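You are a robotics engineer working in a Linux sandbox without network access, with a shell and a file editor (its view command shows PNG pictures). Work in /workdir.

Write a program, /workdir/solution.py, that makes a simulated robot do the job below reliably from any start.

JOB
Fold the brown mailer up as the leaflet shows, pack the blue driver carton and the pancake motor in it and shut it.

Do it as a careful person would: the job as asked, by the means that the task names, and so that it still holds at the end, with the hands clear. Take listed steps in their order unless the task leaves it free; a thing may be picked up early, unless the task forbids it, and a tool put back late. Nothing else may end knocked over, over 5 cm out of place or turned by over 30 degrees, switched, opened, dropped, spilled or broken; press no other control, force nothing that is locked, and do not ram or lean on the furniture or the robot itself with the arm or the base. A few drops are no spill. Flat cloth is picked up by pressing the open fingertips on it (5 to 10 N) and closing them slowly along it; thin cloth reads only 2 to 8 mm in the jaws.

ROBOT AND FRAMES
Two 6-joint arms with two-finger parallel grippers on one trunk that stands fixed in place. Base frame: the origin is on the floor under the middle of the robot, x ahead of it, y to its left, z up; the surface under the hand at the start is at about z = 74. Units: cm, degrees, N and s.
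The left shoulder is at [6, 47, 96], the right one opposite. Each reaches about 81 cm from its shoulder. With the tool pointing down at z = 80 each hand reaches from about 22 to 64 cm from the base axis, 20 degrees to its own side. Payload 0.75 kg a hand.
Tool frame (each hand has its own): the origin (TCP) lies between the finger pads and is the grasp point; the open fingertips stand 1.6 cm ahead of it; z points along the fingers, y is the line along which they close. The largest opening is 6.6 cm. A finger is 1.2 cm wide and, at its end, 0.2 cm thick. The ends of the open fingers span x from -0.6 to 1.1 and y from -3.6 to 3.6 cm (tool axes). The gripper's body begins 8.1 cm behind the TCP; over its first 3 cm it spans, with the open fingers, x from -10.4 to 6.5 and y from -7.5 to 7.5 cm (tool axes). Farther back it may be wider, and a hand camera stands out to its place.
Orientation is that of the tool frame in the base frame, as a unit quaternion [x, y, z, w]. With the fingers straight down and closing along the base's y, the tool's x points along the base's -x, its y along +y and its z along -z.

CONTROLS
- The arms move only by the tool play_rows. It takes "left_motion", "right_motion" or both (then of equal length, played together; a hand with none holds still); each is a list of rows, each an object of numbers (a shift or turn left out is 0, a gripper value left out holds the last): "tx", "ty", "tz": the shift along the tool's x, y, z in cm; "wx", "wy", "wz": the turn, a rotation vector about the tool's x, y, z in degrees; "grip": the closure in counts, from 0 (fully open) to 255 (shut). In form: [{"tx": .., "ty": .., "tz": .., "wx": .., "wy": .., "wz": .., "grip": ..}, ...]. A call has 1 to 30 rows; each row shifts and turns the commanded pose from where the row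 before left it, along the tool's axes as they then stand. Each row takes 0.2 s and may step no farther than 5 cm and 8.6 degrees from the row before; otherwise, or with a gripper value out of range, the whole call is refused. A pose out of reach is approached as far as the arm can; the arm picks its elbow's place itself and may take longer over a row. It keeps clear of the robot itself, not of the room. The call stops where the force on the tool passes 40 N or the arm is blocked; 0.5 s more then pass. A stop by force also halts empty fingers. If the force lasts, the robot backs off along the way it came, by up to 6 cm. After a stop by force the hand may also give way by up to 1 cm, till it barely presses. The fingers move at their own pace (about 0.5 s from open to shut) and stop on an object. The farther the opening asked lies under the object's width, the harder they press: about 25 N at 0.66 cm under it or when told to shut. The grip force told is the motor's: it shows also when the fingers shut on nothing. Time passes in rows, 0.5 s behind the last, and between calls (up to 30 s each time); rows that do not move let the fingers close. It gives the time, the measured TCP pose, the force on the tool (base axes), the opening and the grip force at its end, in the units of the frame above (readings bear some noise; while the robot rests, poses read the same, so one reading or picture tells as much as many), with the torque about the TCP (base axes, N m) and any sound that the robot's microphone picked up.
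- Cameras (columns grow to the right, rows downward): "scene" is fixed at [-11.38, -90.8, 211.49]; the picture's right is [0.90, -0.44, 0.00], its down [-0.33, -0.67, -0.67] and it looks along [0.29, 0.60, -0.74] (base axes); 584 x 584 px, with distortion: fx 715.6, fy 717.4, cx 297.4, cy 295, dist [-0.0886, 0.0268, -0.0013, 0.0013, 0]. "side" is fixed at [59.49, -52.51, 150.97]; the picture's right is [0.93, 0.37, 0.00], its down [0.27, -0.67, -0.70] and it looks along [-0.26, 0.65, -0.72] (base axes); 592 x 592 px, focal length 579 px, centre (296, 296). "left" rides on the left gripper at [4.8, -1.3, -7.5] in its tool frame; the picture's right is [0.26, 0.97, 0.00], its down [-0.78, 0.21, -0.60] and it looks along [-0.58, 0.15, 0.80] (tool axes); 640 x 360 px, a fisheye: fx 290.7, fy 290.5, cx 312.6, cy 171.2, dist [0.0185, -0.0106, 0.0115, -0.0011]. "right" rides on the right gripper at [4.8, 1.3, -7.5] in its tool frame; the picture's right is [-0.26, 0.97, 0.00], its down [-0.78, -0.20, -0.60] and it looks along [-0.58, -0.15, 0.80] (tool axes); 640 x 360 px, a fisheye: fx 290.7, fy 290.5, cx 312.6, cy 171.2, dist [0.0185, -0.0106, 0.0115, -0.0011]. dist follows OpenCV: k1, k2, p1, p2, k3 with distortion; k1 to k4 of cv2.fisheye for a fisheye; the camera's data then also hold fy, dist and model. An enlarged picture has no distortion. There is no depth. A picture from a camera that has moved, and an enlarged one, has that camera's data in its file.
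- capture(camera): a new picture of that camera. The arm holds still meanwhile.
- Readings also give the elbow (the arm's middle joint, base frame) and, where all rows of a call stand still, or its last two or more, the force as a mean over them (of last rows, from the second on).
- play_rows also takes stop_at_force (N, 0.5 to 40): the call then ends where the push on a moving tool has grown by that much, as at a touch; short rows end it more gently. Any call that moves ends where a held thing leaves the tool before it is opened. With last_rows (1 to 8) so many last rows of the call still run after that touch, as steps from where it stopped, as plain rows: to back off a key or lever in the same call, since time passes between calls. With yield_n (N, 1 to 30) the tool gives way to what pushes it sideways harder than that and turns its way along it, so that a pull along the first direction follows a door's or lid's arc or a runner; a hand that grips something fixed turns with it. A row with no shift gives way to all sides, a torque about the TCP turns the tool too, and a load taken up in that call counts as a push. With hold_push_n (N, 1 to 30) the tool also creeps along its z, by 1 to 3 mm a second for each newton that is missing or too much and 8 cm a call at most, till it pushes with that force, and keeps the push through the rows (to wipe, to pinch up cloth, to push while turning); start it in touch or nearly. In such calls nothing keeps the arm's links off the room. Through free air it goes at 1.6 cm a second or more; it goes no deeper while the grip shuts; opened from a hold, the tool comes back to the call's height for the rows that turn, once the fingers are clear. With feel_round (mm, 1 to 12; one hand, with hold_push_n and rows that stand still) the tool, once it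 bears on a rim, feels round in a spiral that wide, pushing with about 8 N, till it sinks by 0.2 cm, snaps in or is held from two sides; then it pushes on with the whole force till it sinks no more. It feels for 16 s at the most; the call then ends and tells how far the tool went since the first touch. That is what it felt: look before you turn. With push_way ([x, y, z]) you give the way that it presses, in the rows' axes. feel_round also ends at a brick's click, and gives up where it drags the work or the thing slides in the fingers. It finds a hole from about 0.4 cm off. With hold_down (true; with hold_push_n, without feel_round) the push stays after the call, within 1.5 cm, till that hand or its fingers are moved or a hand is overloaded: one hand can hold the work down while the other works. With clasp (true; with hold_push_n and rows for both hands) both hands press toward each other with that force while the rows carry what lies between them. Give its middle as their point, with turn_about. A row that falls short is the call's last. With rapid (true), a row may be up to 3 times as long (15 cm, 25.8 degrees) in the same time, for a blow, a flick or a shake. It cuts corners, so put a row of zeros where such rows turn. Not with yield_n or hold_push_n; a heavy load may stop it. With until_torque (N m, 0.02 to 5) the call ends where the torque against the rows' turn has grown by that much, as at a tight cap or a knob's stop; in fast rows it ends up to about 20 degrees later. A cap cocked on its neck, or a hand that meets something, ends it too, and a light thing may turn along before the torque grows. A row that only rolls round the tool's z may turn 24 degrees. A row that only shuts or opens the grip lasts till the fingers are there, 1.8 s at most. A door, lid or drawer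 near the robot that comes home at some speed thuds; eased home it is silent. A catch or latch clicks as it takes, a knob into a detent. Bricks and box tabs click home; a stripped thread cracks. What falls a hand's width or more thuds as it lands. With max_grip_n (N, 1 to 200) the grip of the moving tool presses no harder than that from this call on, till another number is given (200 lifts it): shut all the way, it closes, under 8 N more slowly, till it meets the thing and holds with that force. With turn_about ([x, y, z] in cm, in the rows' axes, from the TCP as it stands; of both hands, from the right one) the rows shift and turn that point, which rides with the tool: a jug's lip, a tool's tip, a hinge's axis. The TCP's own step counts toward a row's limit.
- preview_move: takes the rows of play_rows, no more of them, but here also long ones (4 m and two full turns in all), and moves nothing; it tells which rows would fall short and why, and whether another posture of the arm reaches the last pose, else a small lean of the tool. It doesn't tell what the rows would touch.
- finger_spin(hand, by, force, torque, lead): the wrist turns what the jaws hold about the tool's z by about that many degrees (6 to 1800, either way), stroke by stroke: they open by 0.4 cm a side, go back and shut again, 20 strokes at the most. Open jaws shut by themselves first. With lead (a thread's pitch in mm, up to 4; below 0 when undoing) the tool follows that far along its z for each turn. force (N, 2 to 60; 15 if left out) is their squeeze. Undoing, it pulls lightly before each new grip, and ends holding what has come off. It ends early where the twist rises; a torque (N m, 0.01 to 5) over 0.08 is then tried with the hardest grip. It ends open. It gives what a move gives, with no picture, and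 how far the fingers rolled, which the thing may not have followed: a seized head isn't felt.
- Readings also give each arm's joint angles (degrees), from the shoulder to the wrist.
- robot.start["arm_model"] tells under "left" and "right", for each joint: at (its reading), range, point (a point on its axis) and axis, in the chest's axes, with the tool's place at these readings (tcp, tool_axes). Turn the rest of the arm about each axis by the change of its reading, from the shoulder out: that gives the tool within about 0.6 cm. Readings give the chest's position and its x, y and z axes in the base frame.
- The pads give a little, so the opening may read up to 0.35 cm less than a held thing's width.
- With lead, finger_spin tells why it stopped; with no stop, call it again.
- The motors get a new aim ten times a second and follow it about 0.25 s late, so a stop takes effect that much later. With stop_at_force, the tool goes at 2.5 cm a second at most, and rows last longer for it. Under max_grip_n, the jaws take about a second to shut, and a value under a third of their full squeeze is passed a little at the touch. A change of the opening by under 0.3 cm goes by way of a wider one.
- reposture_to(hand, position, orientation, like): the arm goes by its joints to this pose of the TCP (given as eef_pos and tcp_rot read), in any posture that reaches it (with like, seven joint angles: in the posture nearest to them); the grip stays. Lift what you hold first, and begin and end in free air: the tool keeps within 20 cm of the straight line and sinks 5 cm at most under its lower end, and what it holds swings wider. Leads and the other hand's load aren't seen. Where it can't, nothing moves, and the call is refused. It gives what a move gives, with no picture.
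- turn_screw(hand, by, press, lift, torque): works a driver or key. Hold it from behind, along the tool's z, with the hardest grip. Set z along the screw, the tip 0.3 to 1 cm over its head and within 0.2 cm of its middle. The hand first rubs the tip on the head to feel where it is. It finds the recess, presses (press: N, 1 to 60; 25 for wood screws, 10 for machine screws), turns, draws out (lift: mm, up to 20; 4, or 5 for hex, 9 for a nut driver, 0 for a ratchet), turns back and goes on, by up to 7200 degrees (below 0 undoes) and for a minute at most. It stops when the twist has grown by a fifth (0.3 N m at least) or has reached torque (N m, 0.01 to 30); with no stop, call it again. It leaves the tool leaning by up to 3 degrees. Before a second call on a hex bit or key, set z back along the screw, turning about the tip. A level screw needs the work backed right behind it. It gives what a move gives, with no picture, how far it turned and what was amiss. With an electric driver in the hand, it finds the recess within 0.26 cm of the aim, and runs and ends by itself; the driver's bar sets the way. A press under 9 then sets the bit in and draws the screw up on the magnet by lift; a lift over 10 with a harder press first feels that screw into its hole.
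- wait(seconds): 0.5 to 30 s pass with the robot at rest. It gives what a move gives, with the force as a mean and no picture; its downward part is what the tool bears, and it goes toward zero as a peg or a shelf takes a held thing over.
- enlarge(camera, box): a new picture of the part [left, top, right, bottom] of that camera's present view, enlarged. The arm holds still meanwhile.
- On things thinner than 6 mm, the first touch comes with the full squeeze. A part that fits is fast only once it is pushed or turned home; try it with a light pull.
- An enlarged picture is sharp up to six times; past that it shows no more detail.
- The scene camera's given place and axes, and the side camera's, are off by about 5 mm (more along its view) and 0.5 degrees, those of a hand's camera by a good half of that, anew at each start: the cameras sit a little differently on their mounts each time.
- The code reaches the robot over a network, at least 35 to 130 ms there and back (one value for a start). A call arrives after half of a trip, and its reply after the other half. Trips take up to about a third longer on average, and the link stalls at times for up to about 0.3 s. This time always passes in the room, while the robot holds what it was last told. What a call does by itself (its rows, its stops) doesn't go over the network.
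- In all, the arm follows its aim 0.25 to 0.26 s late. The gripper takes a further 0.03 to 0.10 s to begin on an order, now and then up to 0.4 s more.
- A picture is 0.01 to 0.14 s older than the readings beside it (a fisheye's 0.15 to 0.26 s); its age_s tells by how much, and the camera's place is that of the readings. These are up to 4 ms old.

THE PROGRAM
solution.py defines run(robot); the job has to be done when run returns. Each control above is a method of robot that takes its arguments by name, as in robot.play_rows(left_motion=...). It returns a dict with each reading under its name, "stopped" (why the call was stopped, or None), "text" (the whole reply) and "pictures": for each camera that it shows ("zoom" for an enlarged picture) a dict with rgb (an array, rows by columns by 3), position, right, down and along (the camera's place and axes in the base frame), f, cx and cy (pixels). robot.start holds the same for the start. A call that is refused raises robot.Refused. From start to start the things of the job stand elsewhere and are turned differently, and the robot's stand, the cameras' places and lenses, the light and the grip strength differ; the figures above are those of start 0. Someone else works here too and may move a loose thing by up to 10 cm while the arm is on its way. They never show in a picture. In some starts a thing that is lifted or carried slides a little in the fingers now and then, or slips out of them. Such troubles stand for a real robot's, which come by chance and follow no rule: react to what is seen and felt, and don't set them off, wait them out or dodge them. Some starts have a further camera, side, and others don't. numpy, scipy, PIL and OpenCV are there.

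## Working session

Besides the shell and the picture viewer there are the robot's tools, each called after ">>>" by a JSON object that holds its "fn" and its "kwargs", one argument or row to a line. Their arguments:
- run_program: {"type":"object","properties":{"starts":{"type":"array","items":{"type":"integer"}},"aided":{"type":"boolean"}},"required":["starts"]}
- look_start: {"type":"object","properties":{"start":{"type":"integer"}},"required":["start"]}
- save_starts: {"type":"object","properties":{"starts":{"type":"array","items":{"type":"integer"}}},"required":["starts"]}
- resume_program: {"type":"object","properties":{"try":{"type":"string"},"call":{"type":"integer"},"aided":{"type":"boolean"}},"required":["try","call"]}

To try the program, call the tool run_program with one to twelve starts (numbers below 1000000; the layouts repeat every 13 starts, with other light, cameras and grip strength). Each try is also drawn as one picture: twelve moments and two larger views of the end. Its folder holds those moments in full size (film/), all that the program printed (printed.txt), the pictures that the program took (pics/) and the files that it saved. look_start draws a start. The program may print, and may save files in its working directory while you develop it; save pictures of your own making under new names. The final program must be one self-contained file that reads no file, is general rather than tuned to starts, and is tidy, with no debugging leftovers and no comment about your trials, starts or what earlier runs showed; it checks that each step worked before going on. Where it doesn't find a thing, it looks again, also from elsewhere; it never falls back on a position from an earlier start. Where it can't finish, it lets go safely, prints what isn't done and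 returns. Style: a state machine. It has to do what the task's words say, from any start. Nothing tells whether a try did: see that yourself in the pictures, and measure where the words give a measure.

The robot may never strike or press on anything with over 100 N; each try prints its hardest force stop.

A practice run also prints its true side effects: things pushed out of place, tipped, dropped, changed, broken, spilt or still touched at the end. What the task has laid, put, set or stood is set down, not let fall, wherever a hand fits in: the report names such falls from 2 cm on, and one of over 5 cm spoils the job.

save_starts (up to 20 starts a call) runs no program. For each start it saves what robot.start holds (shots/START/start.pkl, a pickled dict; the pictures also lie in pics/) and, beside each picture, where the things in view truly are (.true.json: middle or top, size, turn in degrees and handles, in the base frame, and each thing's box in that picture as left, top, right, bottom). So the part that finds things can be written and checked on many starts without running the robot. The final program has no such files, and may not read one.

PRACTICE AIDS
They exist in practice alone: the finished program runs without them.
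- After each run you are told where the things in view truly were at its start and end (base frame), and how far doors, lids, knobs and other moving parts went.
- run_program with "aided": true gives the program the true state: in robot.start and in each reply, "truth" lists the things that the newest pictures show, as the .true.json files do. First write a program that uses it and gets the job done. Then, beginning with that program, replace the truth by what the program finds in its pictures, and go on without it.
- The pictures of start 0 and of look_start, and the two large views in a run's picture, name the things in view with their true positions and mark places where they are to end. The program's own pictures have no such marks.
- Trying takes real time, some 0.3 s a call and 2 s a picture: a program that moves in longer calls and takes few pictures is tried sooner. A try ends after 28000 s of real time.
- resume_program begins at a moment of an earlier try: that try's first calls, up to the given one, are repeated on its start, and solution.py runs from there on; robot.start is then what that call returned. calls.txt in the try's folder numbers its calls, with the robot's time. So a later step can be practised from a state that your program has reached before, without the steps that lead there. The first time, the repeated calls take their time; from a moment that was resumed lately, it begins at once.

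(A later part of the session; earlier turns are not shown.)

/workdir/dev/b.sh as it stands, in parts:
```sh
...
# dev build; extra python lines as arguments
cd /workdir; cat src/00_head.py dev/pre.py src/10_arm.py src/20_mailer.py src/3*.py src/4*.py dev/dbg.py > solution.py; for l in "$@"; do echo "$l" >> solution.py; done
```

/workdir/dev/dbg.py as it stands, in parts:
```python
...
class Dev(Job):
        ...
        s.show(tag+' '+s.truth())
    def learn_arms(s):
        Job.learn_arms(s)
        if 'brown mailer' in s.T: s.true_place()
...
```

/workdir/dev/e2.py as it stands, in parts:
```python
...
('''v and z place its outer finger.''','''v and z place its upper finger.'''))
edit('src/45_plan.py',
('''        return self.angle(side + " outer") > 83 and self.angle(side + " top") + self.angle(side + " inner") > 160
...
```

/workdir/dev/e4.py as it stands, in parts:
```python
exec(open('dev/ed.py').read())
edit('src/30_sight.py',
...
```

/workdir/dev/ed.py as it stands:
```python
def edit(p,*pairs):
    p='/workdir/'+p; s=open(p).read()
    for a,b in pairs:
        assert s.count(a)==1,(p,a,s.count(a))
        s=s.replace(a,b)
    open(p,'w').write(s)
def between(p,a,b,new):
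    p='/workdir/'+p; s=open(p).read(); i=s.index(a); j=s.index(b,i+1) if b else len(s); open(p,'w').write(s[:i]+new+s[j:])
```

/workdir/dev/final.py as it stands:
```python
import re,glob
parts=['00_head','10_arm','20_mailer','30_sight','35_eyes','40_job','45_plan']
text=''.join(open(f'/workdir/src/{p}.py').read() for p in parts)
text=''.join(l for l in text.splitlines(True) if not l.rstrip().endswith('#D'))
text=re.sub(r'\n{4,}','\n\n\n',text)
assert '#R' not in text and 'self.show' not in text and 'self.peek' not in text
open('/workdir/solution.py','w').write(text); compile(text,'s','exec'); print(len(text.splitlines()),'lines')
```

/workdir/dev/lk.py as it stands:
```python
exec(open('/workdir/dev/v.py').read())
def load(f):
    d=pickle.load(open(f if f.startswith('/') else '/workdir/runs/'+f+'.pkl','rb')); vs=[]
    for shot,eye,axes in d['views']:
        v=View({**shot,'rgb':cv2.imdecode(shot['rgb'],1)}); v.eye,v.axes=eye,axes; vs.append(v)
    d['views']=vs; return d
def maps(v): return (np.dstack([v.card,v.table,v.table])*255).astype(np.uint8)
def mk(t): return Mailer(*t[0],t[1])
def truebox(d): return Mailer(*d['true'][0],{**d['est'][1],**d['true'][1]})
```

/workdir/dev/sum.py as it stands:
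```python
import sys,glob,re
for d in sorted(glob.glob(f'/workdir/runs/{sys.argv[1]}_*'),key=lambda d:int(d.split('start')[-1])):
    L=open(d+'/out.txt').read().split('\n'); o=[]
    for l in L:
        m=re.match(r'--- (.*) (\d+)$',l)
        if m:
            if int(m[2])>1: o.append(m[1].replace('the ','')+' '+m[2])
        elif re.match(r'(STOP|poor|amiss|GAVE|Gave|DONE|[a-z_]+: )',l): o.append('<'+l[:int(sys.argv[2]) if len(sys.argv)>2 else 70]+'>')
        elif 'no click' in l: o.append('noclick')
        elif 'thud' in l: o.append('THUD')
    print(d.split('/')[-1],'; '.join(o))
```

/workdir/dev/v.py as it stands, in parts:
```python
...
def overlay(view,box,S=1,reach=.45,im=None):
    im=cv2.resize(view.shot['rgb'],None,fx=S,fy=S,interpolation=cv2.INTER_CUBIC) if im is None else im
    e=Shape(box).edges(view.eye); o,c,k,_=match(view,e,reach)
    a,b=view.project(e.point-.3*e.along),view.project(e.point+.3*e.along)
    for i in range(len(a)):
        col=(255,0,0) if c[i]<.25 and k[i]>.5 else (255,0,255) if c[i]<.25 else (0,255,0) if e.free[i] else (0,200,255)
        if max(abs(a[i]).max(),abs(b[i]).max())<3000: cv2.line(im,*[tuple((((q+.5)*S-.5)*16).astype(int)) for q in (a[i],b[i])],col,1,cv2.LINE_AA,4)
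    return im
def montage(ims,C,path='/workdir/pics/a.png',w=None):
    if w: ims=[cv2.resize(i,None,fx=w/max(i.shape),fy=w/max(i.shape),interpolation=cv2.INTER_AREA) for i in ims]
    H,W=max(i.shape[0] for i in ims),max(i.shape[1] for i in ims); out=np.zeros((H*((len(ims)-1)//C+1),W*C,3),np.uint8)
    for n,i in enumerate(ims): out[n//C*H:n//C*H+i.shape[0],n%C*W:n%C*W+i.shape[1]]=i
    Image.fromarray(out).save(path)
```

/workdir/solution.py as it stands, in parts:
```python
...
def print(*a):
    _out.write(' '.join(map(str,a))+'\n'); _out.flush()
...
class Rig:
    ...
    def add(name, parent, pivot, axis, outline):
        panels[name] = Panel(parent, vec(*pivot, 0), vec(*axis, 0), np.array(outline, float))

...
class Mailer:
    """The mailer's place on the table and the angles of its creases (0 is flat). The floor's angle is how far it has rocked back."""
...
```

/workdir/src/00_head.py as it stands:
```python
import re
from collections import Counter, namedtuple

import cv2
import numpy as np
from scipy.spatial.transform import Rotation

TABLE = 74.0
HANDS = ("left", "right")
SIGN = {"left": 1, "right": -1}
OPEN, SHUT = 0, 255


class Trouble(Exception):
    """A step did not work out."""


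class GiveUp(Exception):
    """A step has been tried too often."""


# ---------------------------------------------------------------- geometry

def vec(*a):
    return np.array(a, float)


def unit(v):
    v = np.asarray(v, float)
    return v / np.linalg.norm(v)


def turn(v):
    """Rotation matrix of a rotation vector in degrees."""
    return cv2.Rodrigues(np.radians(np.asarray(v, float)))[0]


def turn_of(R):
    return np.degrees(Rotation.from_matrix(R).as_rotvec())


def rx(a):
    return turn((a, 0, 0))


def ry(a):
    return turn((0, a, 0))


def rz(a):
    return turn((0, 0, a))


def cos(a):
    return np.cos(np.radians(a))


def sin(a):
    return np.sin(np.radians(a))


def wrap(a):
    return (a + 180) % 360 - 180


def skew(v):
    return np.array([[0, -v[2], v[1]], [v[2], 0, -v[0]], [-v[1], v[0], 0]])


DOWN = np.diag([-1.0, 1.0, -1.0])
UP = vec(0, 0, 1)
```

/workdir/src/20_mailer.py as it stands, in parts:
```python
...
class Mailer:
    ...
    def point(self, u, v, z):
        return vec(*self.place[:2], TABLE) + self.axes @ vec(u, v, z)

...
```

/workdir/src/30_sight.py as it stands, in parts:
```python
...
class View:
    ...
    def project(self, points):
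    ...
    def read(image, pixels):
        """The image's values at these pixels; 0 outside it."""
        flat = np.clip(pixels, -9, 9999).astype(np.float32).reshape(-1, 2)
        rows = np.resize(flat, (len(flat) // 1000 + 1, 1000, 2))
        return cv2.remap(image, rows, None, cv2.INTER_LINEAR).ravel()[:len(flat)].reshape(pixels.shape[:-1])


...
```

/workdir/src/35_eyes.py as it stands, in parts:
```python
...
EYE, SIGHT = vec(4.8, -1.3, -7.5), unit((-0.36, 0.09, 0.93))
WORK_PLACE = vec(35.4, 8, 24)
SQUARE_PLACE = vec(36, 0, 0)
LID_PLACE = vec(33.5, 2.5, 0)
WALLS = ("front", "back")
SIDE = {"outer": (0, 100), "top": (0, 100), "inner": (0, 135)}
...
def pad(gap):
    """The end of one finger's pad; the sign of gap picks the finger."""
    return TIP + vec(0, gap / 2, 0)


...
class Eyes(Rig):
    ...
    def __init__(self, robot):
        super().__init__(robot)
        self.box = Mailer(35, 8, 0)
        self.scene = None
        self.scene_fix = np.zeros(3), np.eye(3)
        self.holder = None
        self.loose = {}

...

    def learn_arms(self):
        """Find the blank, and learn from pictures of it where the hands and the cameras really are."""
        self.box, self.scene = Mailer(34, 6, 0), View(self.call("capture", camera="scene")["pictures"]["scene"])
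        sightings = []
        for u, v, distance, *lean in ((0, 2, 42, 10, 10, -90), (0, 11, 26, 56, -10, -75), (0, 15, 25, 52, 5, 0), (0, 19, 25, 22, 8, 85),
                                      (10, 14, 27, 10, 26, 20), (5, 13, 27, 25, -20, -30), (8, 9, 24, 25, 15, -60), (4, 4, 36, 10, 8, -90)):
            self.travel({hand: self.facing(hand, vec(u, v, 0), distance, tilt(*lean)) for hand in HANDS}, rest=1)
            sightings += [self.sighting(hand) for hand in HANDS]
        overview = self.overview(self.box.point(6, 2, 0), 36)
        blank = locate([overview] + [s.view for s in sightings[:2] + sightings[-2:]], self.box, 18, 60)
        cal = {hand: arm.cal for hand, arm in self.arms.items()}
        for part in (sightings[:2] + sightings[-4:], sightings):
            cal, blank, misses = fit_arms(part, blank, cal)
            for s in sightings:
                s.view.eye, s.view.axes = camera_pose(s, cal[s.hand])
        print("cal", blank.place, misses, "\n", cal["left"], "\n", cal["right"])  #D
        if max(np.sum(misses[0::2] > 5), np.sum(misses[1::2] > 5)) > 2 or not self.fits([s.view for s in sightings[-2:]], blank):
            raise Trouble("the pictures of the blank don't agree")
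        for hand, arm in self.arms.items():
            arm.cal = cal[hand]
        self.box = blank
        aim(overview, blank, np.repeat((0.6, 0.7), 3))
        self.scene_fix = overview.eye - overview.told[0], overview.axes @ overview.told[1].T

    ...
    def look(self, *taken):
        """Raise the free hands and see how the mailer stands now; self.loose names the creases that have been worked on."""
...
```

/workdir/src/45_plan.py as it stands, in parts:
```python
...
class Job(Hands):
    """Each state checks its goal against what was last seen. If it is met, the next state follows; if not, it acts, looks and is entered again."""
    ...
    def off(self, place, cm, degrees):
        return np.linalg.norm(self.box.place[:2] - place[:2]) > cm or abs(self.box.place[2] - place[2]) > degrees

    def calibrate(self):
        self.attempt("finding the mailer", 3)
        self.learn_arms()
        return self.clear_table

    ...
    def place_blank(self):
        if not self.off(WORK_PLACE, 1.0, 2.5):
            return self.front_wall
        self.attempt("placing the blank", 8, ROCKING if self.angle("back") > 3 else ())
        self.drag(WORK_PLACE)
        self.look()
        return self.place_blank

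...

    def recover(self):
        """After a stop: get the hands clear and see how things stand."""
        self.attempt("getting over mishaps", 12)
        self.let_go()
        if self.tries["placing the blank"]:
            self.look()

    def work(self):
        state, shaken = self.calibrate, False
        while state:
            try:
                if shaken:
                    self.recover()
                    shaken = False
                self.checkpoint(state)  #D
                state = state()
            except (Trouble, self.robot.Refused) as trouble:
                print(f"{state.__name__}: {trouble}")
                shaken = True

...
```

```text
truly, parts that move: brown mailer left lid wing turns from 90 (shut) to 0 (open) degrees: 0 at the start, 0 to 161.3 on the way, 94.2 at the end; brown mailer right outer wall turns from 90 (shut) to 0 (open) degrees: -0 at the start, -0.1 to 90.9 on the way, 89.6 at the end; brown mailer right wall top turns from 90 (shut) to 0 (open) degrees: 0 at the start, -0.2 to 94.5 on the way, 92.5 at the end; brown mailer right front ear turns from 90 (shut) to 0 (open) degrees: -0 at the start, -27.9 to 153.8 on the way, 89.5 at the end; brown mailer left back ear turns from 90 (shut) to 0 (open) degrees: 0 at the start, -26.5 to 152.7 on the way, 89.5 at the end; brown mailer right inner wall turns from 90 (shut) to 0 (open) degrees: 0 at the start, 0 to 127.1 on the way, 86.8 at the end; brown mailer left inner wall turns from 90 (shut) to 0 (open) degrees: 0 at the start, -0.1 to 125.4 on the way, 87.1 at the end; brown mailer right back ear turns from 90 (shut) to 0 (open) degrees: 0 at the start, -26.5 to 153.7 on the way, 89.5 at the end

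start 47: the program ran to its end; ended at 967 s after 396 calls; force stops 0; side effects: none; picture: runs/103_start47/film.png
truly, at the start (base frame, cm): brown mailer middle [36.7, 10.2, 74.1], turned -70.0 degrees; blue driver carton middle [34.6, 44.5, 74.9], turned 2.0 degrees; brown mailer inside top [37.1, 10.4, 74.3], turned -70.0 degrees; pancake motor middle [28.2, -18.1, 74.9], turned -72.0 degrees; brown mailer right front ear middle [32.5, -4.2, 74.1], turned to -0.0 degrees (shut 90.0, open 0.0); brown mailer right outer wall middle [41.2, -2.0, 74.1], turned to 0.0 degrees (shut 90.0, open 0.0); brown mailer right wall top middle [42.4, -5.2, 74.2], turned to -0.0 degrees (shut 90.0, open 0.0); brown mailer right inner wall middle [43.6, -8.4, 74.2], turned to 0.0 degrees (shut 90.0, open 0.0); brown mailer front wall middle [28.2, 7.1, 74.1], turned to 0.0 degrees (shut 90.0, open 0.0); brown mailer right back ear middle [49.3, 2.0, 74.2], turned to 0.0 degrees (shut 90.0, open 0.0); brown mailer back wall middle [45.2, 13.4, 74.1], turned to -0.0 degrees (shut 90.0, open 0.0); brown mailer left inner wall middle [29.8, 28.9, 74.1], turned to 0.0 degrees (shut 90.0, open 0.0); brown mailer left back ear middle [40.9, 24.7, 74.1], turned to 0.0 degrees (shut 90.0, open 0.0); brown mailer left wall top middle [31.0, 25.7, 74.1], turned to -0.0 degrees (shut 90.0, open 0.0); brown mailer left lid wing middle [49.8, 26.8, 74.2], turned to 0.0 degrees (shut 90.0, open 0.0); brown mailer left outer wall middle [32.2, 22.4, 74.1], turned to -0.0 degrees (shut 90.0, open 0.0)
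truly, at the end (base frame, cm): brown mailer middle [32.5, 2.3, 74.1], turned -92.0 degrees; blue driver carton middle [32.1, 5.6, 75.2], turned 180.0 degrees; brown mailer inside top [32.9, 2.3, 74.3], turned -92.0 degrees; pancake motor middle [33.0, -1.3, 75.2], turned 111.0 degrees; brown mailer left wall top middle [32.8, 11.8, 80.4], turned to 91.7 degrees (shut 90.0, open 0.0); brown mailer right wall top middle [32.2, -7.2, 80.4], turned to 91.6 degrees (shut 90.0, open 0.0); brown mailer left front ear middle [29.2, 11.9, 77.4], turned to 89.5 degrees (shut 90.0, open 0.0); brown mailer right front ear middle [28.7, -7.1, 77.4], turned to 89.5 degrees (shut 90.0, open 0.0); brown mailer left lid wing middle [32.8, 10.9, 77.9], turned to 93.5 degrees (shut 90.0, open 0.0); brown mailer right lid wing middle [32.3, -6.3, 77.9], turned to 93.2 degrees (shut 90.0, open 0.0); brown mailer right outer wall middle [32.2, -7.6, 77.3], turned to 89.6 degrees (shut 90.0, open 0.0); brown mailer left outer wall middle [32.8, 12.1, 77.3], turned to 89.6 degrees (shut 90.0, open 0.0); brown mailer right inner wall middle [32.2, -6.8, 77.3], turned to 87.8 degrees (shut 90.0, open 0.0); brown mailer left inner wall middle [32.7, 11.4, 77.3], turned to 87.7 degrees (shut 90.0, open 0.0); brown mailer lid middle [32.5, 2.3, 80.2], turned to 91.2 degrees (shut 90.0, open 0.0); brown mailer right back ear middle [35.4, -7.3, 77.1], turned to 89.5 degrees (shut 90.0, open 0.0)
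truly, parts that move: brown mailer right front ear turns from 90 (shut) to 0 (open) degrees: -0 at the start, -36.1 to 153.5 on the way, 89.5 at the end; brown mailer right outer wall turns from 90 (shut) to 0 (open) degrees: 0 at the start, -0.1 to 91.3 on the way, 89.6 at the end; brown mailer right wall top turns from 90 (shut) to 0 (open) degrees: -0 at the start, -0.2 to 94.1 on the way, 91.6 at the end; brown mailer right inner wall turns from 90 (shut) to 0 (open) degrees: 0 at the start, 0 to 123.9 on the way, 87.8 at the end; brown mailer front wall turns from 90 (shut) to 0 (open) degrees: 0 at the start, 0 to 149 on the way, 84.9 at the end; brown mailer right back ear turns from 90 (shut) to 0 (open) degrees: 0 at the start, -19 to 154.1 on the way, 89.5 at the end; brown mailer back wall turns from 90 (shut) to 0 (open) degrees: -0 at the start, -0 to 144.6 on the way, 91.1 at the end; brown mailer left inner wall turns from 90 (shut) to 0 (open) degrees: 0 at the start, 0 to 124.4 on the way, 87.7 at the end
```

```bash
cd /workdir && python3 dev/final.py; python3 dev/sum.py 103 60; ls runs/103_start47/film; grep -h -c click runs/103_*/out.txt | tr '\n' ' '; grep -h "NOTE" runs/103_*/out.txt | cut -c1-120 | sed 's/NOTE [0-9]* //' | sed 's/[0-9.]\+/N/g' | sort | uniq -c | sort -rn | head; python3 - <<'E'
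exec(open('/workdir/dev/lk.py').read())
ims=[]
for s in range(36,48):
    f=sorted(glob.glob(f'/workdir/runs/103_start{s}/look*.pkl'))[-1]; d=load(f); b=mk(d['est'])
    v=d['views'][2]; c=v.project(b.point(0,0,5)).astype(int); im=np.pad(v.shot['rgb'],((150,150),(150,150),(0,0)))[c[1]+30:c[1]+270,c[0]+30:c[0]+270]; ims.append(cv2.resize(im,(400,400),interpolation=cv2.INTER_CUBIC))
montage(ims,4)
E
```

```text
1739 lines
103_start36 turning mailer square 2; centring box 2; <DONE 956.0 976 >
103_start37 <clear_table: the pancake motor isn't held well>; moving pancake motor aside 2; turning mailer square 2; <DONE 986.7 971 >
103_start38 placing blank 2; turning mailer square 2; <DONE 971.3 1007 >
103_start39 turning mailer square 2; centring box 2; <STOP 374 stopped in row 1 (left hand): the held thing left t>; <DONE 963.7 983 >
103_start40 placing blank 2; placing blank 3; placing blank 4; <poor fit [348.13 434.87  39.15]>; <amiss ['tuck'] ['tuck']>; centring box 2; <STOP 405 stopped in row 8 (left hand): the held thing left t>; <DONE 1044.1 1008 >
103_start41 <clear_table: the pancake motor isn't held well>; moving pancake motor aside 2; turning mailer square 2; <DONE 977.7 963 >
103_start42 placing blank 2; turning mailer square 2; <DONE 953.8 982 >
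103_start43 placing blank 2; turning mailer square 2; squaring front wall for right one 2; centring box 2; <DONE 999.2 975 >
103_start44 turning mailer square 2; creasing right flap 2; centring box 2; <DONE 993.5 966 >
103_start45 centring box 2; <DONE 970.6 932 >
103_start46 turning mailer square 2; centring box 2; <DONE 954.8 916 >
103_start47 turning mailer square 2; centring box 2; <DONE 966.7 959 >
00_0s.png
01_37s.png
02_77s.png
03_100s.png
04_158s.png
05_223s.png
06_320s.png
07_448s.png
08_623s.png
09_730s.png
10_860s.png
11_967s.png
2 2 2 2 2 2 2 2 2 2 2 2      24    heard: click, click
```

View /workdir/pics/a.png

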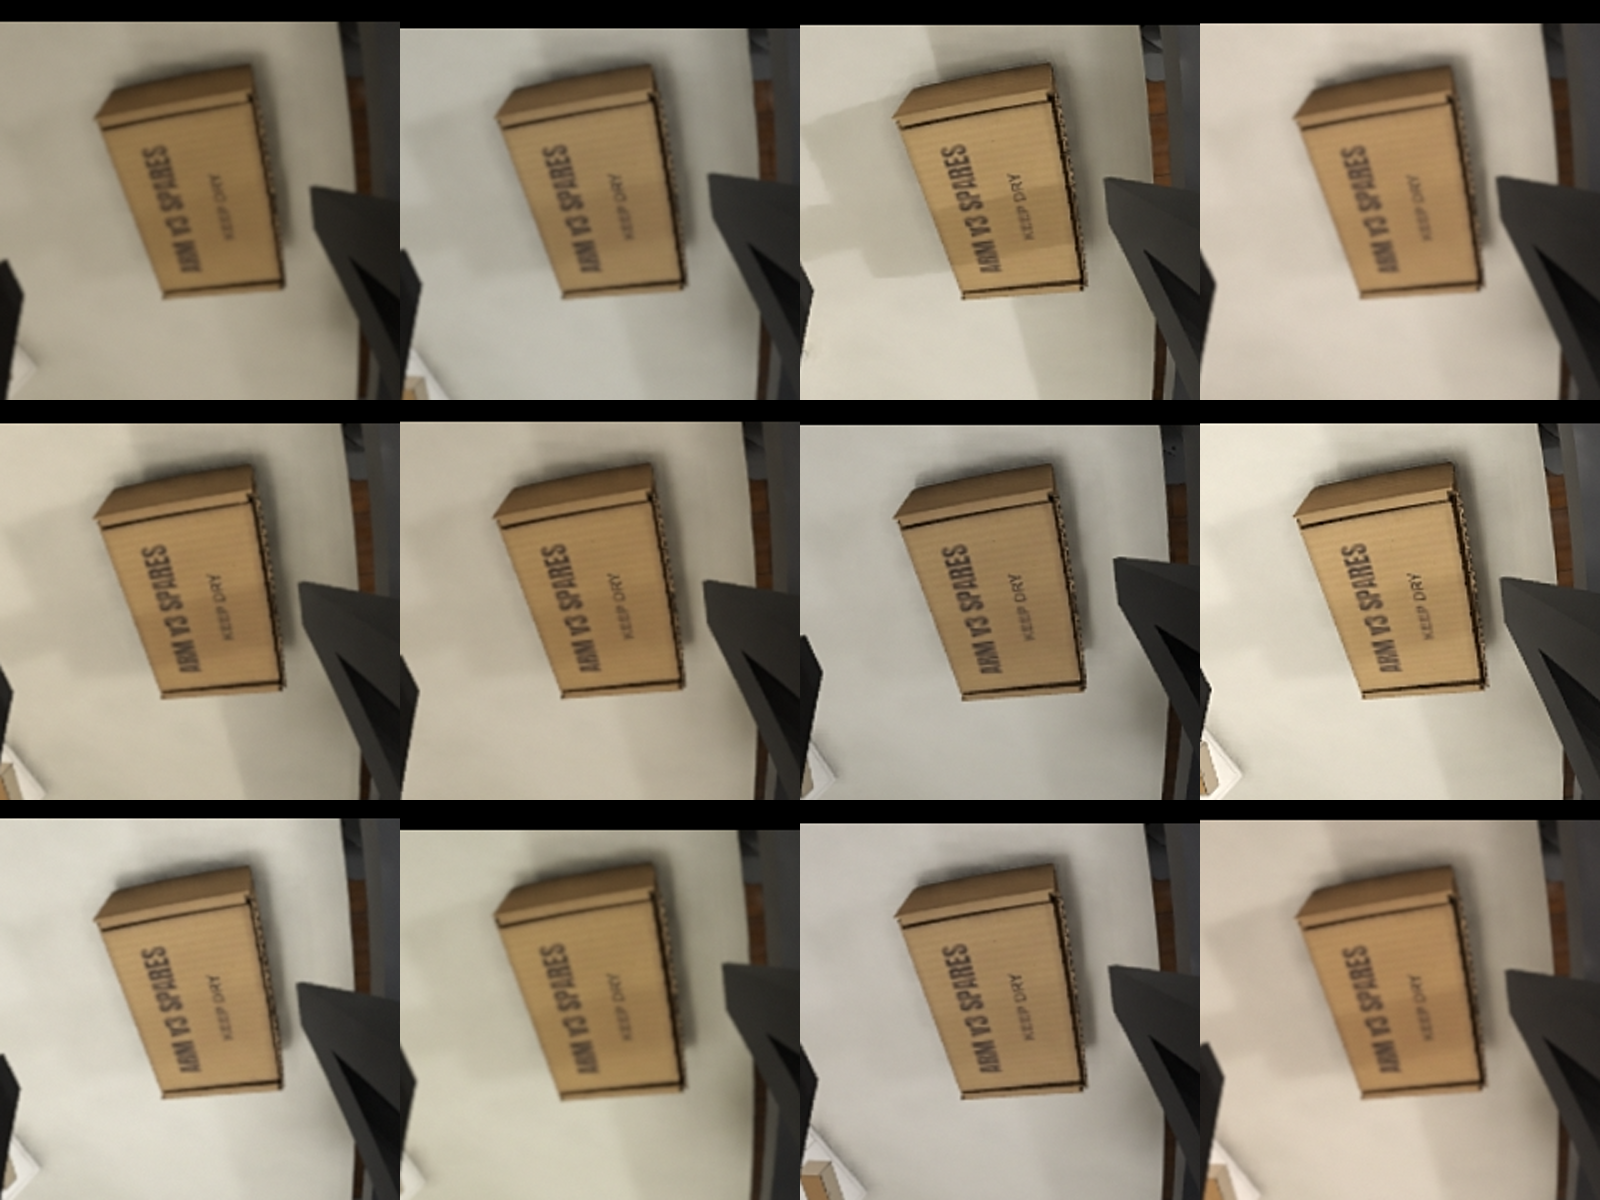

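View /workdir/runs/103_start47/film.png

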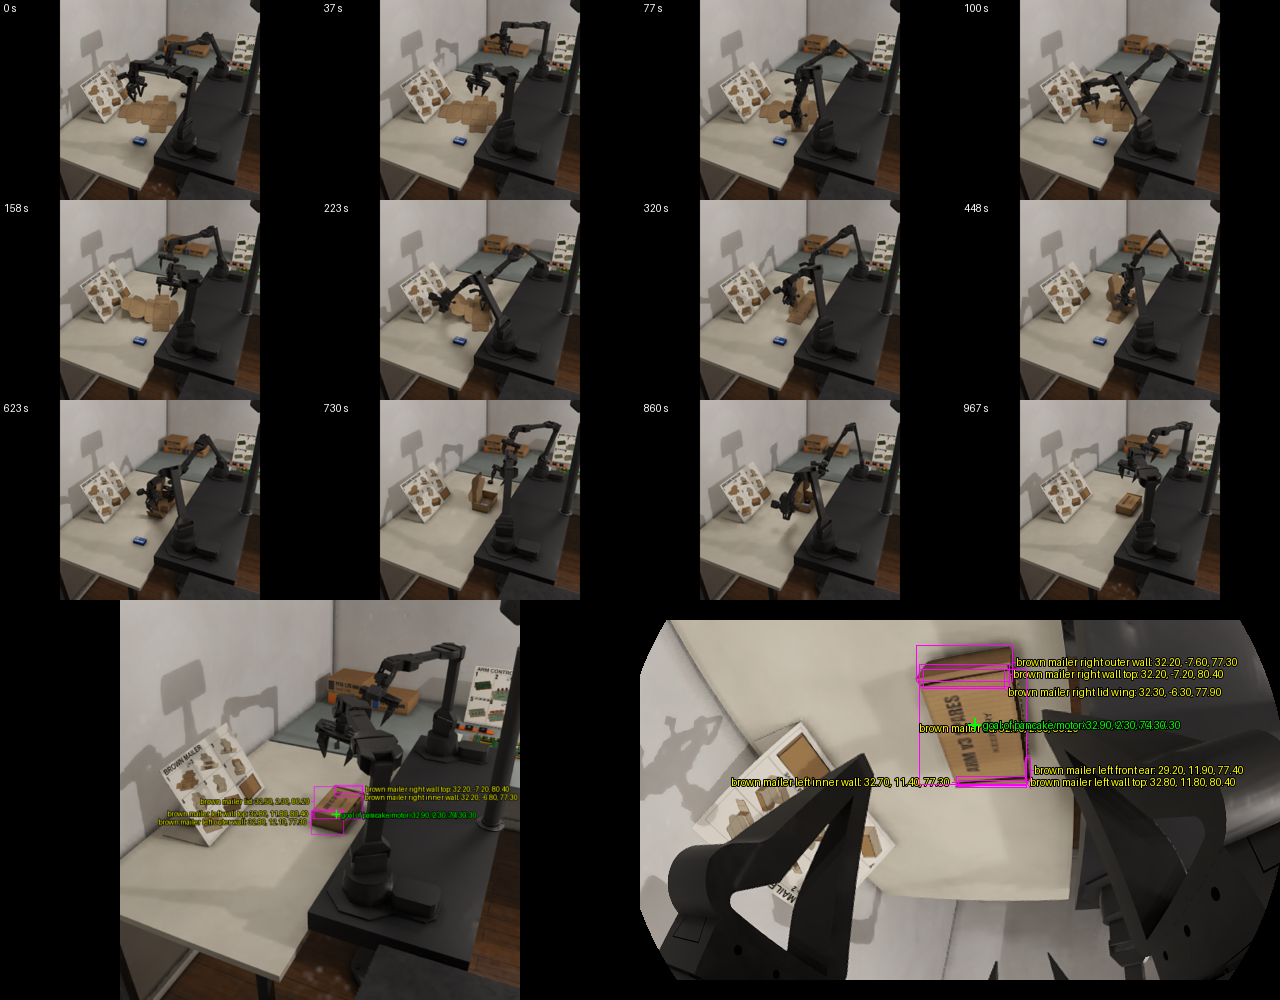

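```bash
cd /workdir && sed -n 5,34p runs/103_start40/out.txt | cut -c1-190; for s in 37 41; do echo == $s; grep -E "hover|gap|held" runs/103_start$s/out.txt | head -7; done; echo; grep -A12 "creasing the right flap 1" runs/103_start44/out.txt | cut -c1-170; python3 - <<'E'
exec(open('/workdir/dev/lk.py').read())
ims=[]
for k in (3,4,5):
    d=load(f'103_start40/look{k:02d}'); b=mk(d['est'])
    ims+=[overlay(v,b) for v in d['views'][:2]]
montage(ims[0::2]+ims[1::2],3,w=560)
E
```

```text
--- moving the pancake motor aside 1
hover pancake motor [ 26.57 -22.59   0.  ] [ 26.7  -22.59   0.  ]
gap 4.7
gap 4.7
--- moving the driver carton aside 1
hover driver carton [40.   40.51 -5.19] [40.08 40.6  -4.9 ]
gap 4.47
gap 4.47
[54 76s 122r] LOOK1 [32.88 14.32 19.8 ] d[ 0.02 -0.02  0.  ] err fit 525/619/0 
--- placing the blank 1
[58 90s] dragged [-0.2  -0.24  0.  ] [-0.26  1.5   0.  ] | l e=[0.09 0.3  0.02] F=[-1  4  9] | r e=[-0.94  2.61  0.01] F=[4 8 9]
astray ['right'] [array([-0.11,  0.32, -0.83])]
[65 102s 162r] LOOK2 [34.86 10.59 22.86] d[-0.54  2.59 -1.14] err fit 563/652/0 
--- placing the blank 2
[69 113s] dragged [-0.07 -0.17  0.  ] [-0.4  1.5  0. ] | l e=[-0.    0.18  0.06] F=[-3  4  4] | r e=[-0.42  1.81  0.01] F=[-1  2 10]
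astray ['right'] [array([-0.23,  0.15, -0.88])]
[76 124s 181r] LOOK3 [35.33  9.53 23.48] d[-0.07  1.53 -0.52] err fit 566/648/0 
--- placing the blank 3
[80 135s] dragged [-0.25 -0.5   0.  ] [-0.5   1.05  0.  ] | l e=[ 0.02  0.54 -0.  ] F=[-5  9  9] | r e=[-0.    1.12  0.02] F=[ 4  4 11]
astray ['right'] [array([-0.22,  0.16, -0.86])]
[87 146s 198r] LOOK4 [35.68  8.97 23.56] d[ 0.28  0.97 -0.44] err fit 567/654/0 
--- placing the blank 4
[91 156s] dragged [-0.76 -0.43  0.  ] [-0.67  0.5   0.  ] | l e=[ 0.5   0.69 -0.  ] F=[0 7 5] | r e=[ 0.37  0.69 -0.02] F=[ 6  4 10]
astray ['right'] [array([-0.  ,  0.15, -0.9 ])]
[98 167s 216r] LOOK5 [36.03  8.61 24.37] d[0.63 0.61 0.37] err fit 571/659/0 
--- creasing the back wall 1
[101 176s] pressed [-0.04 -0.64  0.47] | r e=[-0.09  0.1   0.16] F=[-3 -4 20]
[105 182s] pressed [23.45 10.31 -0.06] | l e=[-0.08  0.07 -0.05] F=[-6  3  6]
[106 187s] at edge [22.68 10.    0.18] | l e=[0.01 0.09 0.25] F=[11  4 -4]
[107 189s] started [22.58 10.04  1.85] | l e=[-0.03  0.09 -0.07] F=[15  0 -4]
== 37
hover pancake motor [ 30.62 -20.99   0.  ] [ 30.81 -21.06   0.  ]
gap 0.0
clear_table: the pancake motor isn't held well
hover pancake motor [ 37.51 -21.8    0.  ] [ 37.63 -21.87   0.  ]
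gap 4.7
gap 4.7
hover driver carton [ 25.36  38.26 -28.81] [ 25.43  38.43 -28.81]
== 41
hover pancake motor [ 32.47 -24.22   0.  ] [ 32.56 -24.25   0.  ]
gap 0.0
clear_table: the pancake motor isn't held well
hover pancake motor [ 29.31 -29.31   0.  ] [ 29.38 -29.19   0.  ]
gap 4.72
gap 4.72
hover driver carton [ 41.35  46.32 -14.04] [ 41.46  46.42 -14.04]

--- creasing the right flap 1
[207 468s] pressed [ 0.4  23.94 -0.01] | r e=[ 0.01 -0.05 -0.  ] F=[-4 -2  8]
[208 473s] at edge [ 0.36 22.76  0.06] | r e=[-0.04  0.24  0.06] F=[ -1 -12   4]
[209 475s] started [ 0.4  22.52  1.87] | r e=[ 0.02 -0.07 -0.08] F=[ -1 -12  -5]
[210 481s] top | r e=[-0.92  1.09 -0.08] F=[ 0  0 -5]
[216 493s 518r] LOOK15 [36.56  0.4   0.67] d[ 0.03  0.09 -0.13] err fit 492/550/0 Ri=2
--- creasing the right flap 2
[219 500s] pressed [ 0.39 24.06  0.01] | r e=[ 0.   -0.17  0.01] F=[-1 -1  8]
[220 505s] at edge [ 0.43 22.87  0.02] | r e=[0.06 0.12 0.  ] F=[ -3 -14   7]
[221 508s] started [ 0.45 22.64  1.75] | r e=[ 0.08 -0.08 -0.23] F=[  0 -13  -4]
[222 514s] top | r e=[ 0.08 -0.17  0.  ] F=[ 0 -7  0]
[228 526s 546r] LOOK16 [36.6   0.37  0.81] d[ 0.04 -0.02  0.14] err fit 479/536/0 Ri=21
--- squaring the front wall for the right one 1
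```

View /workdir/pics/a.png

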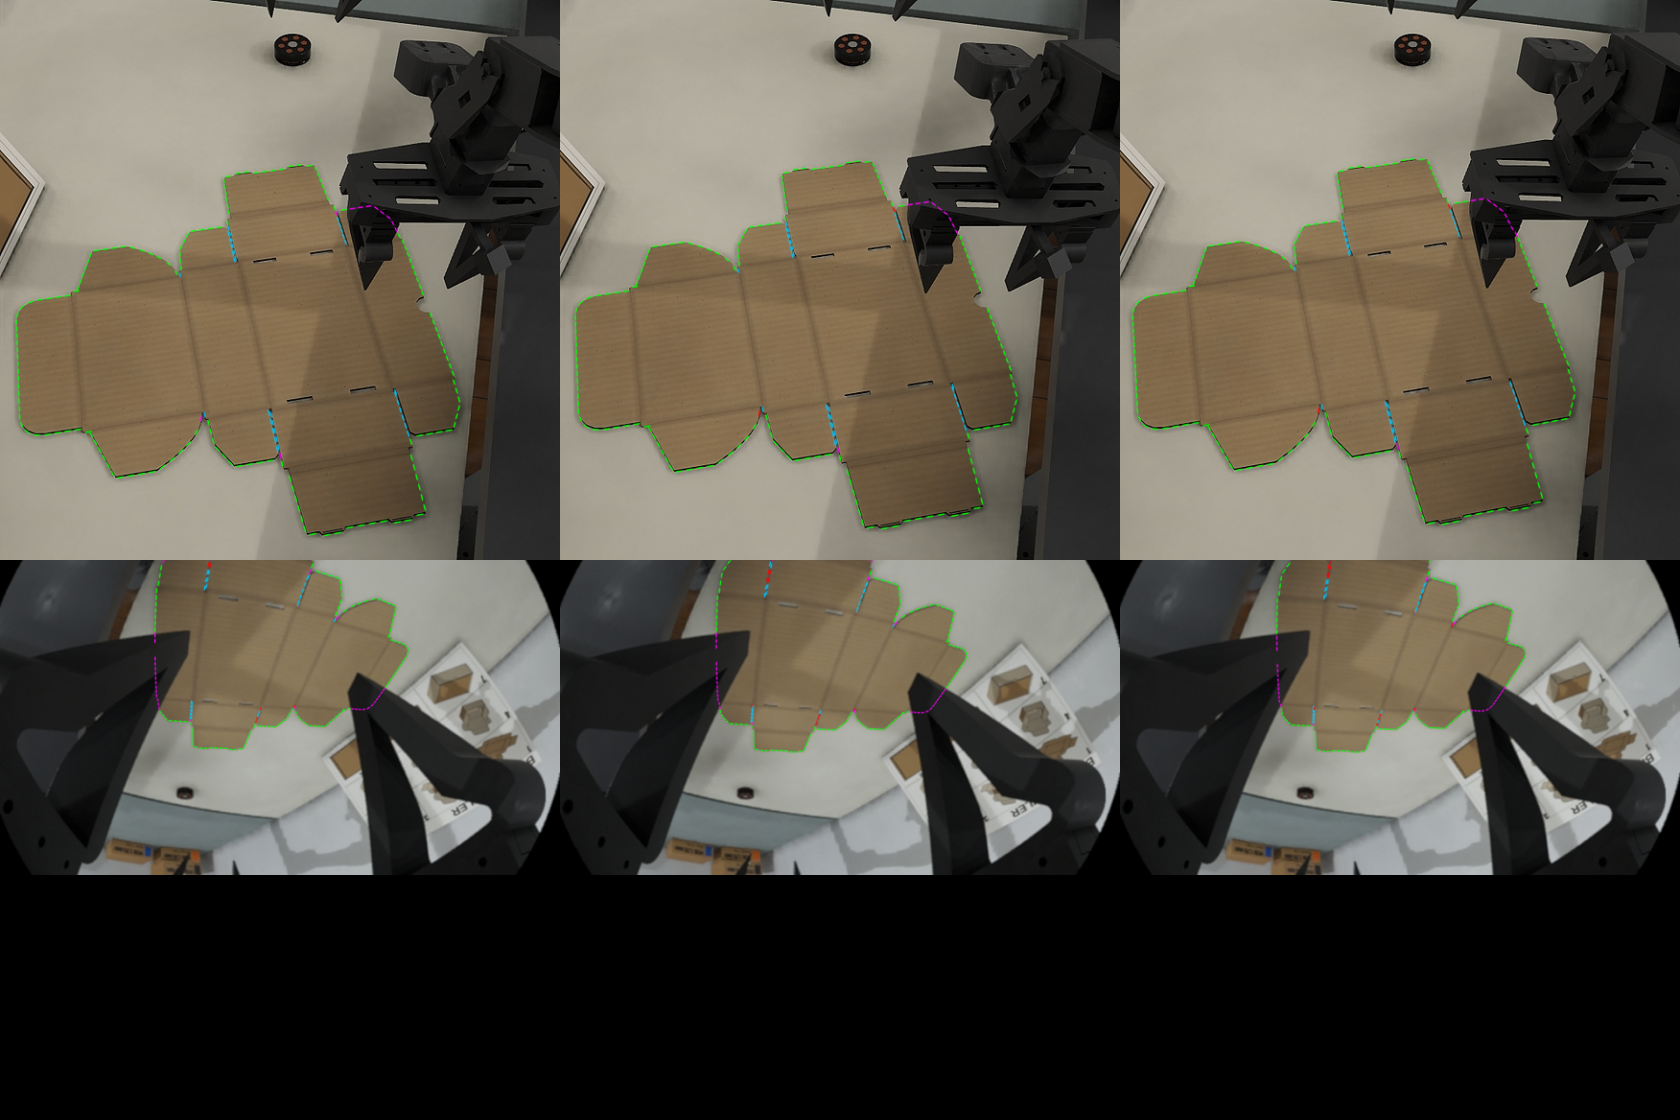

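```bash
cd /workdir && grep -l -E "slipped|held well" runs/*/out.txt | while read f; do echo "== $f"; grep -B5 -A1 -E "slipped|held well" $f | cut -c1-150 | grep -v LOOK; done | tail -70; echo; grep -l "packing the" runs/*/out.txt | wc -l; grep -h "^inspect" runs/10[13]*/out.txt | wc -l
```

```text
== runs/098_start0/out.txt
[296 785s] down 4.69 | r e=[-0.16 -0.03 -0.09] F=[1 1 2]
inspect pancake motor [36.2 -2.4  0. ]
--- packing the driver carton 1
hover driver carton [41.81 47.19  0.  ] [41.88 47.19  0.  ]
gap 0.0
pack: the driver carton isn't held well
--- getting over mishaps 1
== runs/098_start11/out.txt
 [ 1.21  0.67  0.01 -2.39  0.1  -0.7   0.08  0.08 -0.28  0.09  0.14 -0.   -0.01 -0.03 -0.01  0.02 -0.2   0.18  0.13 -0.39 -0.02] 
 [ 1.96  0.45 -0.08 -6.87  2.39  0.85 -0.43 -0.04  0.44 -0.05 -0.08  0.   -0.01 -0.03 -0.01 -0.05  0.18 -0.05 -0.45 -0.49  0.03]
--- moving the pancake motor aside 1
hover pancake motor [ 30.5  -21.19   0.  ] [ 30.56 -21.25   0.  ]
gap 0.01
clear_table: the pancake motor isn't held well
--- getting over mishaps 1
== runs/098_start6/out.txt
 [-1.22 -0.18 -0.69  4.94 -0.91  0.4   0.31 -0.05 -0.45  0.01 -0.29  0.01  0.02 -0.02 -0.02  0.01 -0.37 -0.05  0.12  0.35 -0.02]
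--- moving the pancake motor aside 1
hover pancake motor [ 30.19 -22.44   0.  ] [ 30.19 -22.44   0.  ]
gap 4.69
gap 3.68
clear_table: the pancake motor isn't held well
--- getting over mishaps 1
== runs/099_start20/out.txt
--- moving the pancake motor aside 1
hover pancake motor [ 35.14 -25.18   0.  ] [ 35.31 -25.19   0.  ]
gap 4.7
gap 4.7
STOP 34 stopped in row 10 (right hand): the held thing left the tool; the commanded pose is now the measured one
clear_table: the pancake motor has slipped out
--- getting over mishaps 1
== runs/099_start21/out.txt
[289 746s] seated | l e=[-0.03  0.05 -0.24] F=[-2  1 25] | r e=[-0.03  0.01 -0.05] F=[ 4  4 -3]
--- packing the pancake motor 1
hover pancake motor [ 46.94 -34.12   0.  ] [ 47.12 -34.19   0.  ]
gap 0.0
pack: the pancake motor isn't held well
--- getting over mishaps 1
== runs/101_start26/out.txt
[304 805s] seated | l e=[-0.12  0.04 -0.22] F=[ 0  0 24] | r e=[-0.02 -0.01 -0.02] F=[ 5  2 -3]
--- packing the pancake motor 1
hover pancake motor [ 47.09 -34.01   0.  ] [ 47.25 -34.06   0.  ]
gap 0.03
pack: the pancake motor isn't held well
--- getting over mishaps 2
== runs/101_start29/out.txt
--- packing the pancake motor 1
hover pancake motor [ 46.82 -34.28   0.  ] [ 47.06 -34.31   0.  ]
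gap 4.73
gap 4.73
STOP 336 stopped in row 19 (right hand): the held thing left the tool; the commanded pose is now the measured one
pack: the pancake motor has slipped out
--- getting over mishaps 2
== runs/103_start37/out.txt
 [ 1.03  0.6  -0.04 -2.43  0.12 -0.76  0.16 -0.02 -0.08 -0.05 -0.08  0.01  0.01 -0.02 -0.04  0.   -0.24  0.14  0.06 -0.38 -0.02] 
 [ 1.83  0.21 -0.18 -6.95  2.54  0.55 -0.02  0.04 -0.01 -0.   -0.49  0.    0.   -0.04 -0.02  0.    0.24 -0.13 -0.52 -0.33  0.03]
--- moving the pancake motor aside 1
hover pancake motor [ 30.62 -20.99   0.  ] [ 30.81 -21.06   0.  ]
gap 0.0
clear_table: the pancake motor isn't held well
--- getting over mishaps 1
== runs/103_start41/out.txt
 [-0.11  0.05 -0.66  0.34  0.72  3.68 -0.32 -0.07 -0.15  0.05 -0.16 -0.02 -0.   -0.02  0.04  0.    0.12 -0.06 -0.02  0.27  0.  ] 
 [ 0.13 -0.15 -0.71 -0.28  0.66  0.62  0.14  0.11  0.06 -0.41 -0.1  -0.    0.01 -0.01 -0.02 -0.   -0.12 -0.18  0.11  0.41  0.  ]
--- moving the pancake motor aside 1
hover pancake motor [ 32.47 -24.22   0.  ] [ 32.56 -24.25   0.  ]
gap 0.0
clear_table: the pancake motor isn't held well
--- getting over mishaps 1

49
46
```

```bash
cd /workdir && python3 - <<'E'
exec(open('dev/ed.py').read())
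edit('src/00_head.py',
('''import re
''','''"""Fold the brown mailer as its leaflet shows, pack the driver carton and the pancake motor, and shut it.

A model of the mailer, with one angle for each crease, is fitted to the pictures after every fold.
The state machine (Job, at the end) reads from it whether the fold has held and what comes next:

    calibrate > clear_table > place_blank > front_wall > back_wall > square_up > ears > side_walls > pack > wings > shut

Units are cm, degrees and N.
"""
import re
'''))
edit('src/35_eyes.py',
('''WORK_PLACE = vec(35.4, 8, 24)
SQUARE_PLACE = vec(36, 0, 0)
LID_PLACE = vec(33.5, 2.5, 0)
''','''MIDDLE = vec(34, 6, 0)  # of the part of the table that both hands reach
WORK_PLACE = vec(35.4, 8, 24)  # x, y and turn to which the mailer is brought for raising its walls,
SQUARE_PLACE = vec(36, 0, 0)  # for its ears, sides and wings,
LID_PLACE = vec(33.5, 2.5, 0)  # and for its lid
'''),
('self.box = Mailer(35, 8, 0)','self.box = Mailer(*MIDDLE)'),
('''    def learn_arms(self):
        """Find the blank, and learn from pictures of it where the hands and the cameras really are."""
        self.box, self.scene = Mailer(34, 6, 0), View''','''    def learn_arms(self, aside):
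        """Look round the table's middle, or aside of it, for the blank, and learn from it where the hands and the cameras really are."""
        self.box, self.scene = Mailer(*MIDDLE + (0, aside, 0)), View'''))
edit('src/45_plan.py',
('''        self.learn_arms()
''','''        self.learn_arms((0, 5, -5)[self.tries["finding the mailer"] - 1])
'''),
('''        if not self.off(WORK_PLACE, 1.0, 2.5):
''','''        slack = 0.9 + self.tries["placing the blank"] / 10
        if not self.off(WORK_PLACE, slack, 2.5 * slack):
'''),
('''    def recover(self):''','''    def recover(self, state):'''),
('''        if self.tries["placing the blank"]:
            self.look()''','''        if state != self.calibrate:
            self.look()'''),
('self.recover()','self.recover(state)'),
('''            except (Trouble, self.robot.Refused) as trouble:
                print(f"{state''','''            except (Trouble, self.robot.Refused, np.linalg.LinAlgError) as trouble:
                print(f"{state'''))
edit('dev/dbg.py',('''def learn_arms(s):
        Job.learn_arms(s)''','''def learn_arms(s,aside):
        Job.learn_arms(s,aside)'''))
E
python3 dev/final.py; python3 - <<'E'
import ast,re,collections
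t=open('/workdir/solution.py').read(); T=ast.parse(t)
words=collections.Counter(re.findall(r'[A-Za-z_]\w*',t))
names=set()
for n in ast.walk(T):
    if isinstance(n,(ast.FunctionDef,ast.ClassDef)): names.add(n.name)
    if isinstance(n,ast.Name) and isinstance(n.ctx,ast.Store): names.add(n.id)
    if isinstance(n,ast.arg): names.add(n.arg)
print('once:',[n for n in names if words[n]==1])
st={n.attr for n in ast.walk(T) if isinstance(n,ast.Attribute) and isinstance(n.ctx,ast.Store)}; ld={n.attr for n in ast.walk(T) if isinstance(n,ast.Attribute) and isinstance(n.ctx,ast.Load)}
print('attrs never read:',st-ld)
for f in ast.walk(T):
    if isinstance(f,ast.FunctionDef):
        s={n.id for n in ast.walk(f) if isinstance(n,ast.Name) and isinstance(n.ctx,ast.Store)}|{a.arg for a in f.args.args}
        l={n.id for n in ast.walk(f) if isinstance(n,ast.Name) and isinstance(n.ctx,ast.Load)}
        if s-l-{'_'}: print(f.name,s-l-{'_'})
print(max(map(len,t.splitlines())),sum(len(l)>140 for l in t.splitlines()))
E
grep -n "print(\|#" solution.py | cut -c1-150; grep -n "LIMITS\|rx(\|learn_arms\|\.force" dev/*.py | cut -c1-140
```

```text
1750 lines
once: ['LIMITS', 'rx']
attrs never read: {'force'}
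along {'near'}
168 15
31:# ---------------------------------------------------------------- geometry
83:# ---------------------------------------------------------------- the arms
87:SOFTNESS = vec(0.7, 0.2, 0.22, 1.2, 0.5, 3.0)  # degrees for each N m
338:# ---------------------------------------------------------------- the mailer
339:# Its own axes: u runs from the front wall to the lid, v to the left, z up from the table.
410:# ---------------------------------------------------------------- seeing the mailer
442:        shade = 0.06 * ramp(red / self.white, 0.95, 0.75)  # shadows take on some of the card's colour
728:# ---------------------------------------------------------------- seeing the things to pack
774:# ---------------------------------------------------------------- hands and eyes
775:# Poses are written for the left hand in the mailer's axes and mirrored for the right one.
780:MIDDLE = vec(34, 6, 0)  # of the part of the table that both hands reach
781:WORK_PLACE = vec(35.4, 8, 24)  # x, y and turn to which the mailer is brought for raising its walls,
782:SQUARE_PLACE = vec(36, 0, 0)  # for its ears, sides and wings,
783:LID_PLACE = vec(33.5, 2.5, 0)  # and for its lid
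983:# ---------------------------------------------------------------- the handwork
1468:# ---------------------------------------------------------------- the state machine
1730:                print(f"{state.__name__}: {trouble}")
1736:        print(f"Gave up {reason}. Not done: {', '.join(folding + packing + ['shutting the lid'])}.")
1740:            print(f"The hands may not be clear: {trouble}")
1750:        print("The mailer is folded, packed and shut.")
dev/dbg.py:27:        print(f'[{s.n} {s.t:.0f}s] {tag}',*[f'| {h[0]} e={s.arms[h].pose[0]-s.arms[h].goal[0]} F={s.arms[h].force.round().asty
dev/dbg.py:38:    def learn_arms(s,aside):
dev/dbg.py:39:        Job.learn_arms(s,aside)
dev/e10.py:7:            for h,a in g.arms.items(): D.append((h,a.q.copy(),inverse(h,*a.command,a.q),a.force.copy(),vec(*r[h+'_torque']),g.n
dev/e10.py:13:        R={h:B@rx(-SIGN[h]*lean)@ry(-pitch)@DOWN for h in HANDS}
dev/e10.py:20:    R={h:rx(-SIGN[h]*10)@DOWN for h in HANDS}
dev/e6.py:6:    def P(a,v,z,gap=6.6,*grip): return at(W(U,v,z),B@rx(a)@DOWN,tipB(gap),*grip)
dev/e7.py:6:    def P(a,v,z,gap=6.6,*grip): return at(W(U,v,z),B@rx(a)@DOWN,tipB(gap),*grip)
dev/e7.py:7:    def Q(a,v,z,gap=6.6,*grip): return at(W(U,v,z),B@rx(a)@DOWN,tipB(-gap),*grip)
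dev/e7.py:14:    c,B=g.box(); Rr=rz(-25)@rx(25)@DOWN
dev/e9.py:5:    def Q(a,v,z,gap=6.6,*grip): return at(W(U,v,z),B@rx(a)@DOWN,tipB(-gap),*grip)
dev/geo.py:44:    out['lim']=(np.minimum(q-LIMITS[0],LIMITS[1]-q).min()-5)/10
dev/mock.py:22:                for j in range(6): low(f'{h[0]} limit{j+1}',min(q[j]-LIMITS[0,j],LIMITS[1,j]-q[j]),4)
dev/mock.py:45:Dev.learn_arms=_learn; Dev.look=_look; Dev.sighting=lambda s,h:V; Dev.overview=lambda *a:V; Dev.check_grip=lambda *a:0; Dev.d
dev/r.py:14:            low=min(j.where(h,vec(a,b,1.6))[2] for a in (-.12,.9) for b in (-.15,.15)); print('touch',h,round(low-.3,2),j.where(
```

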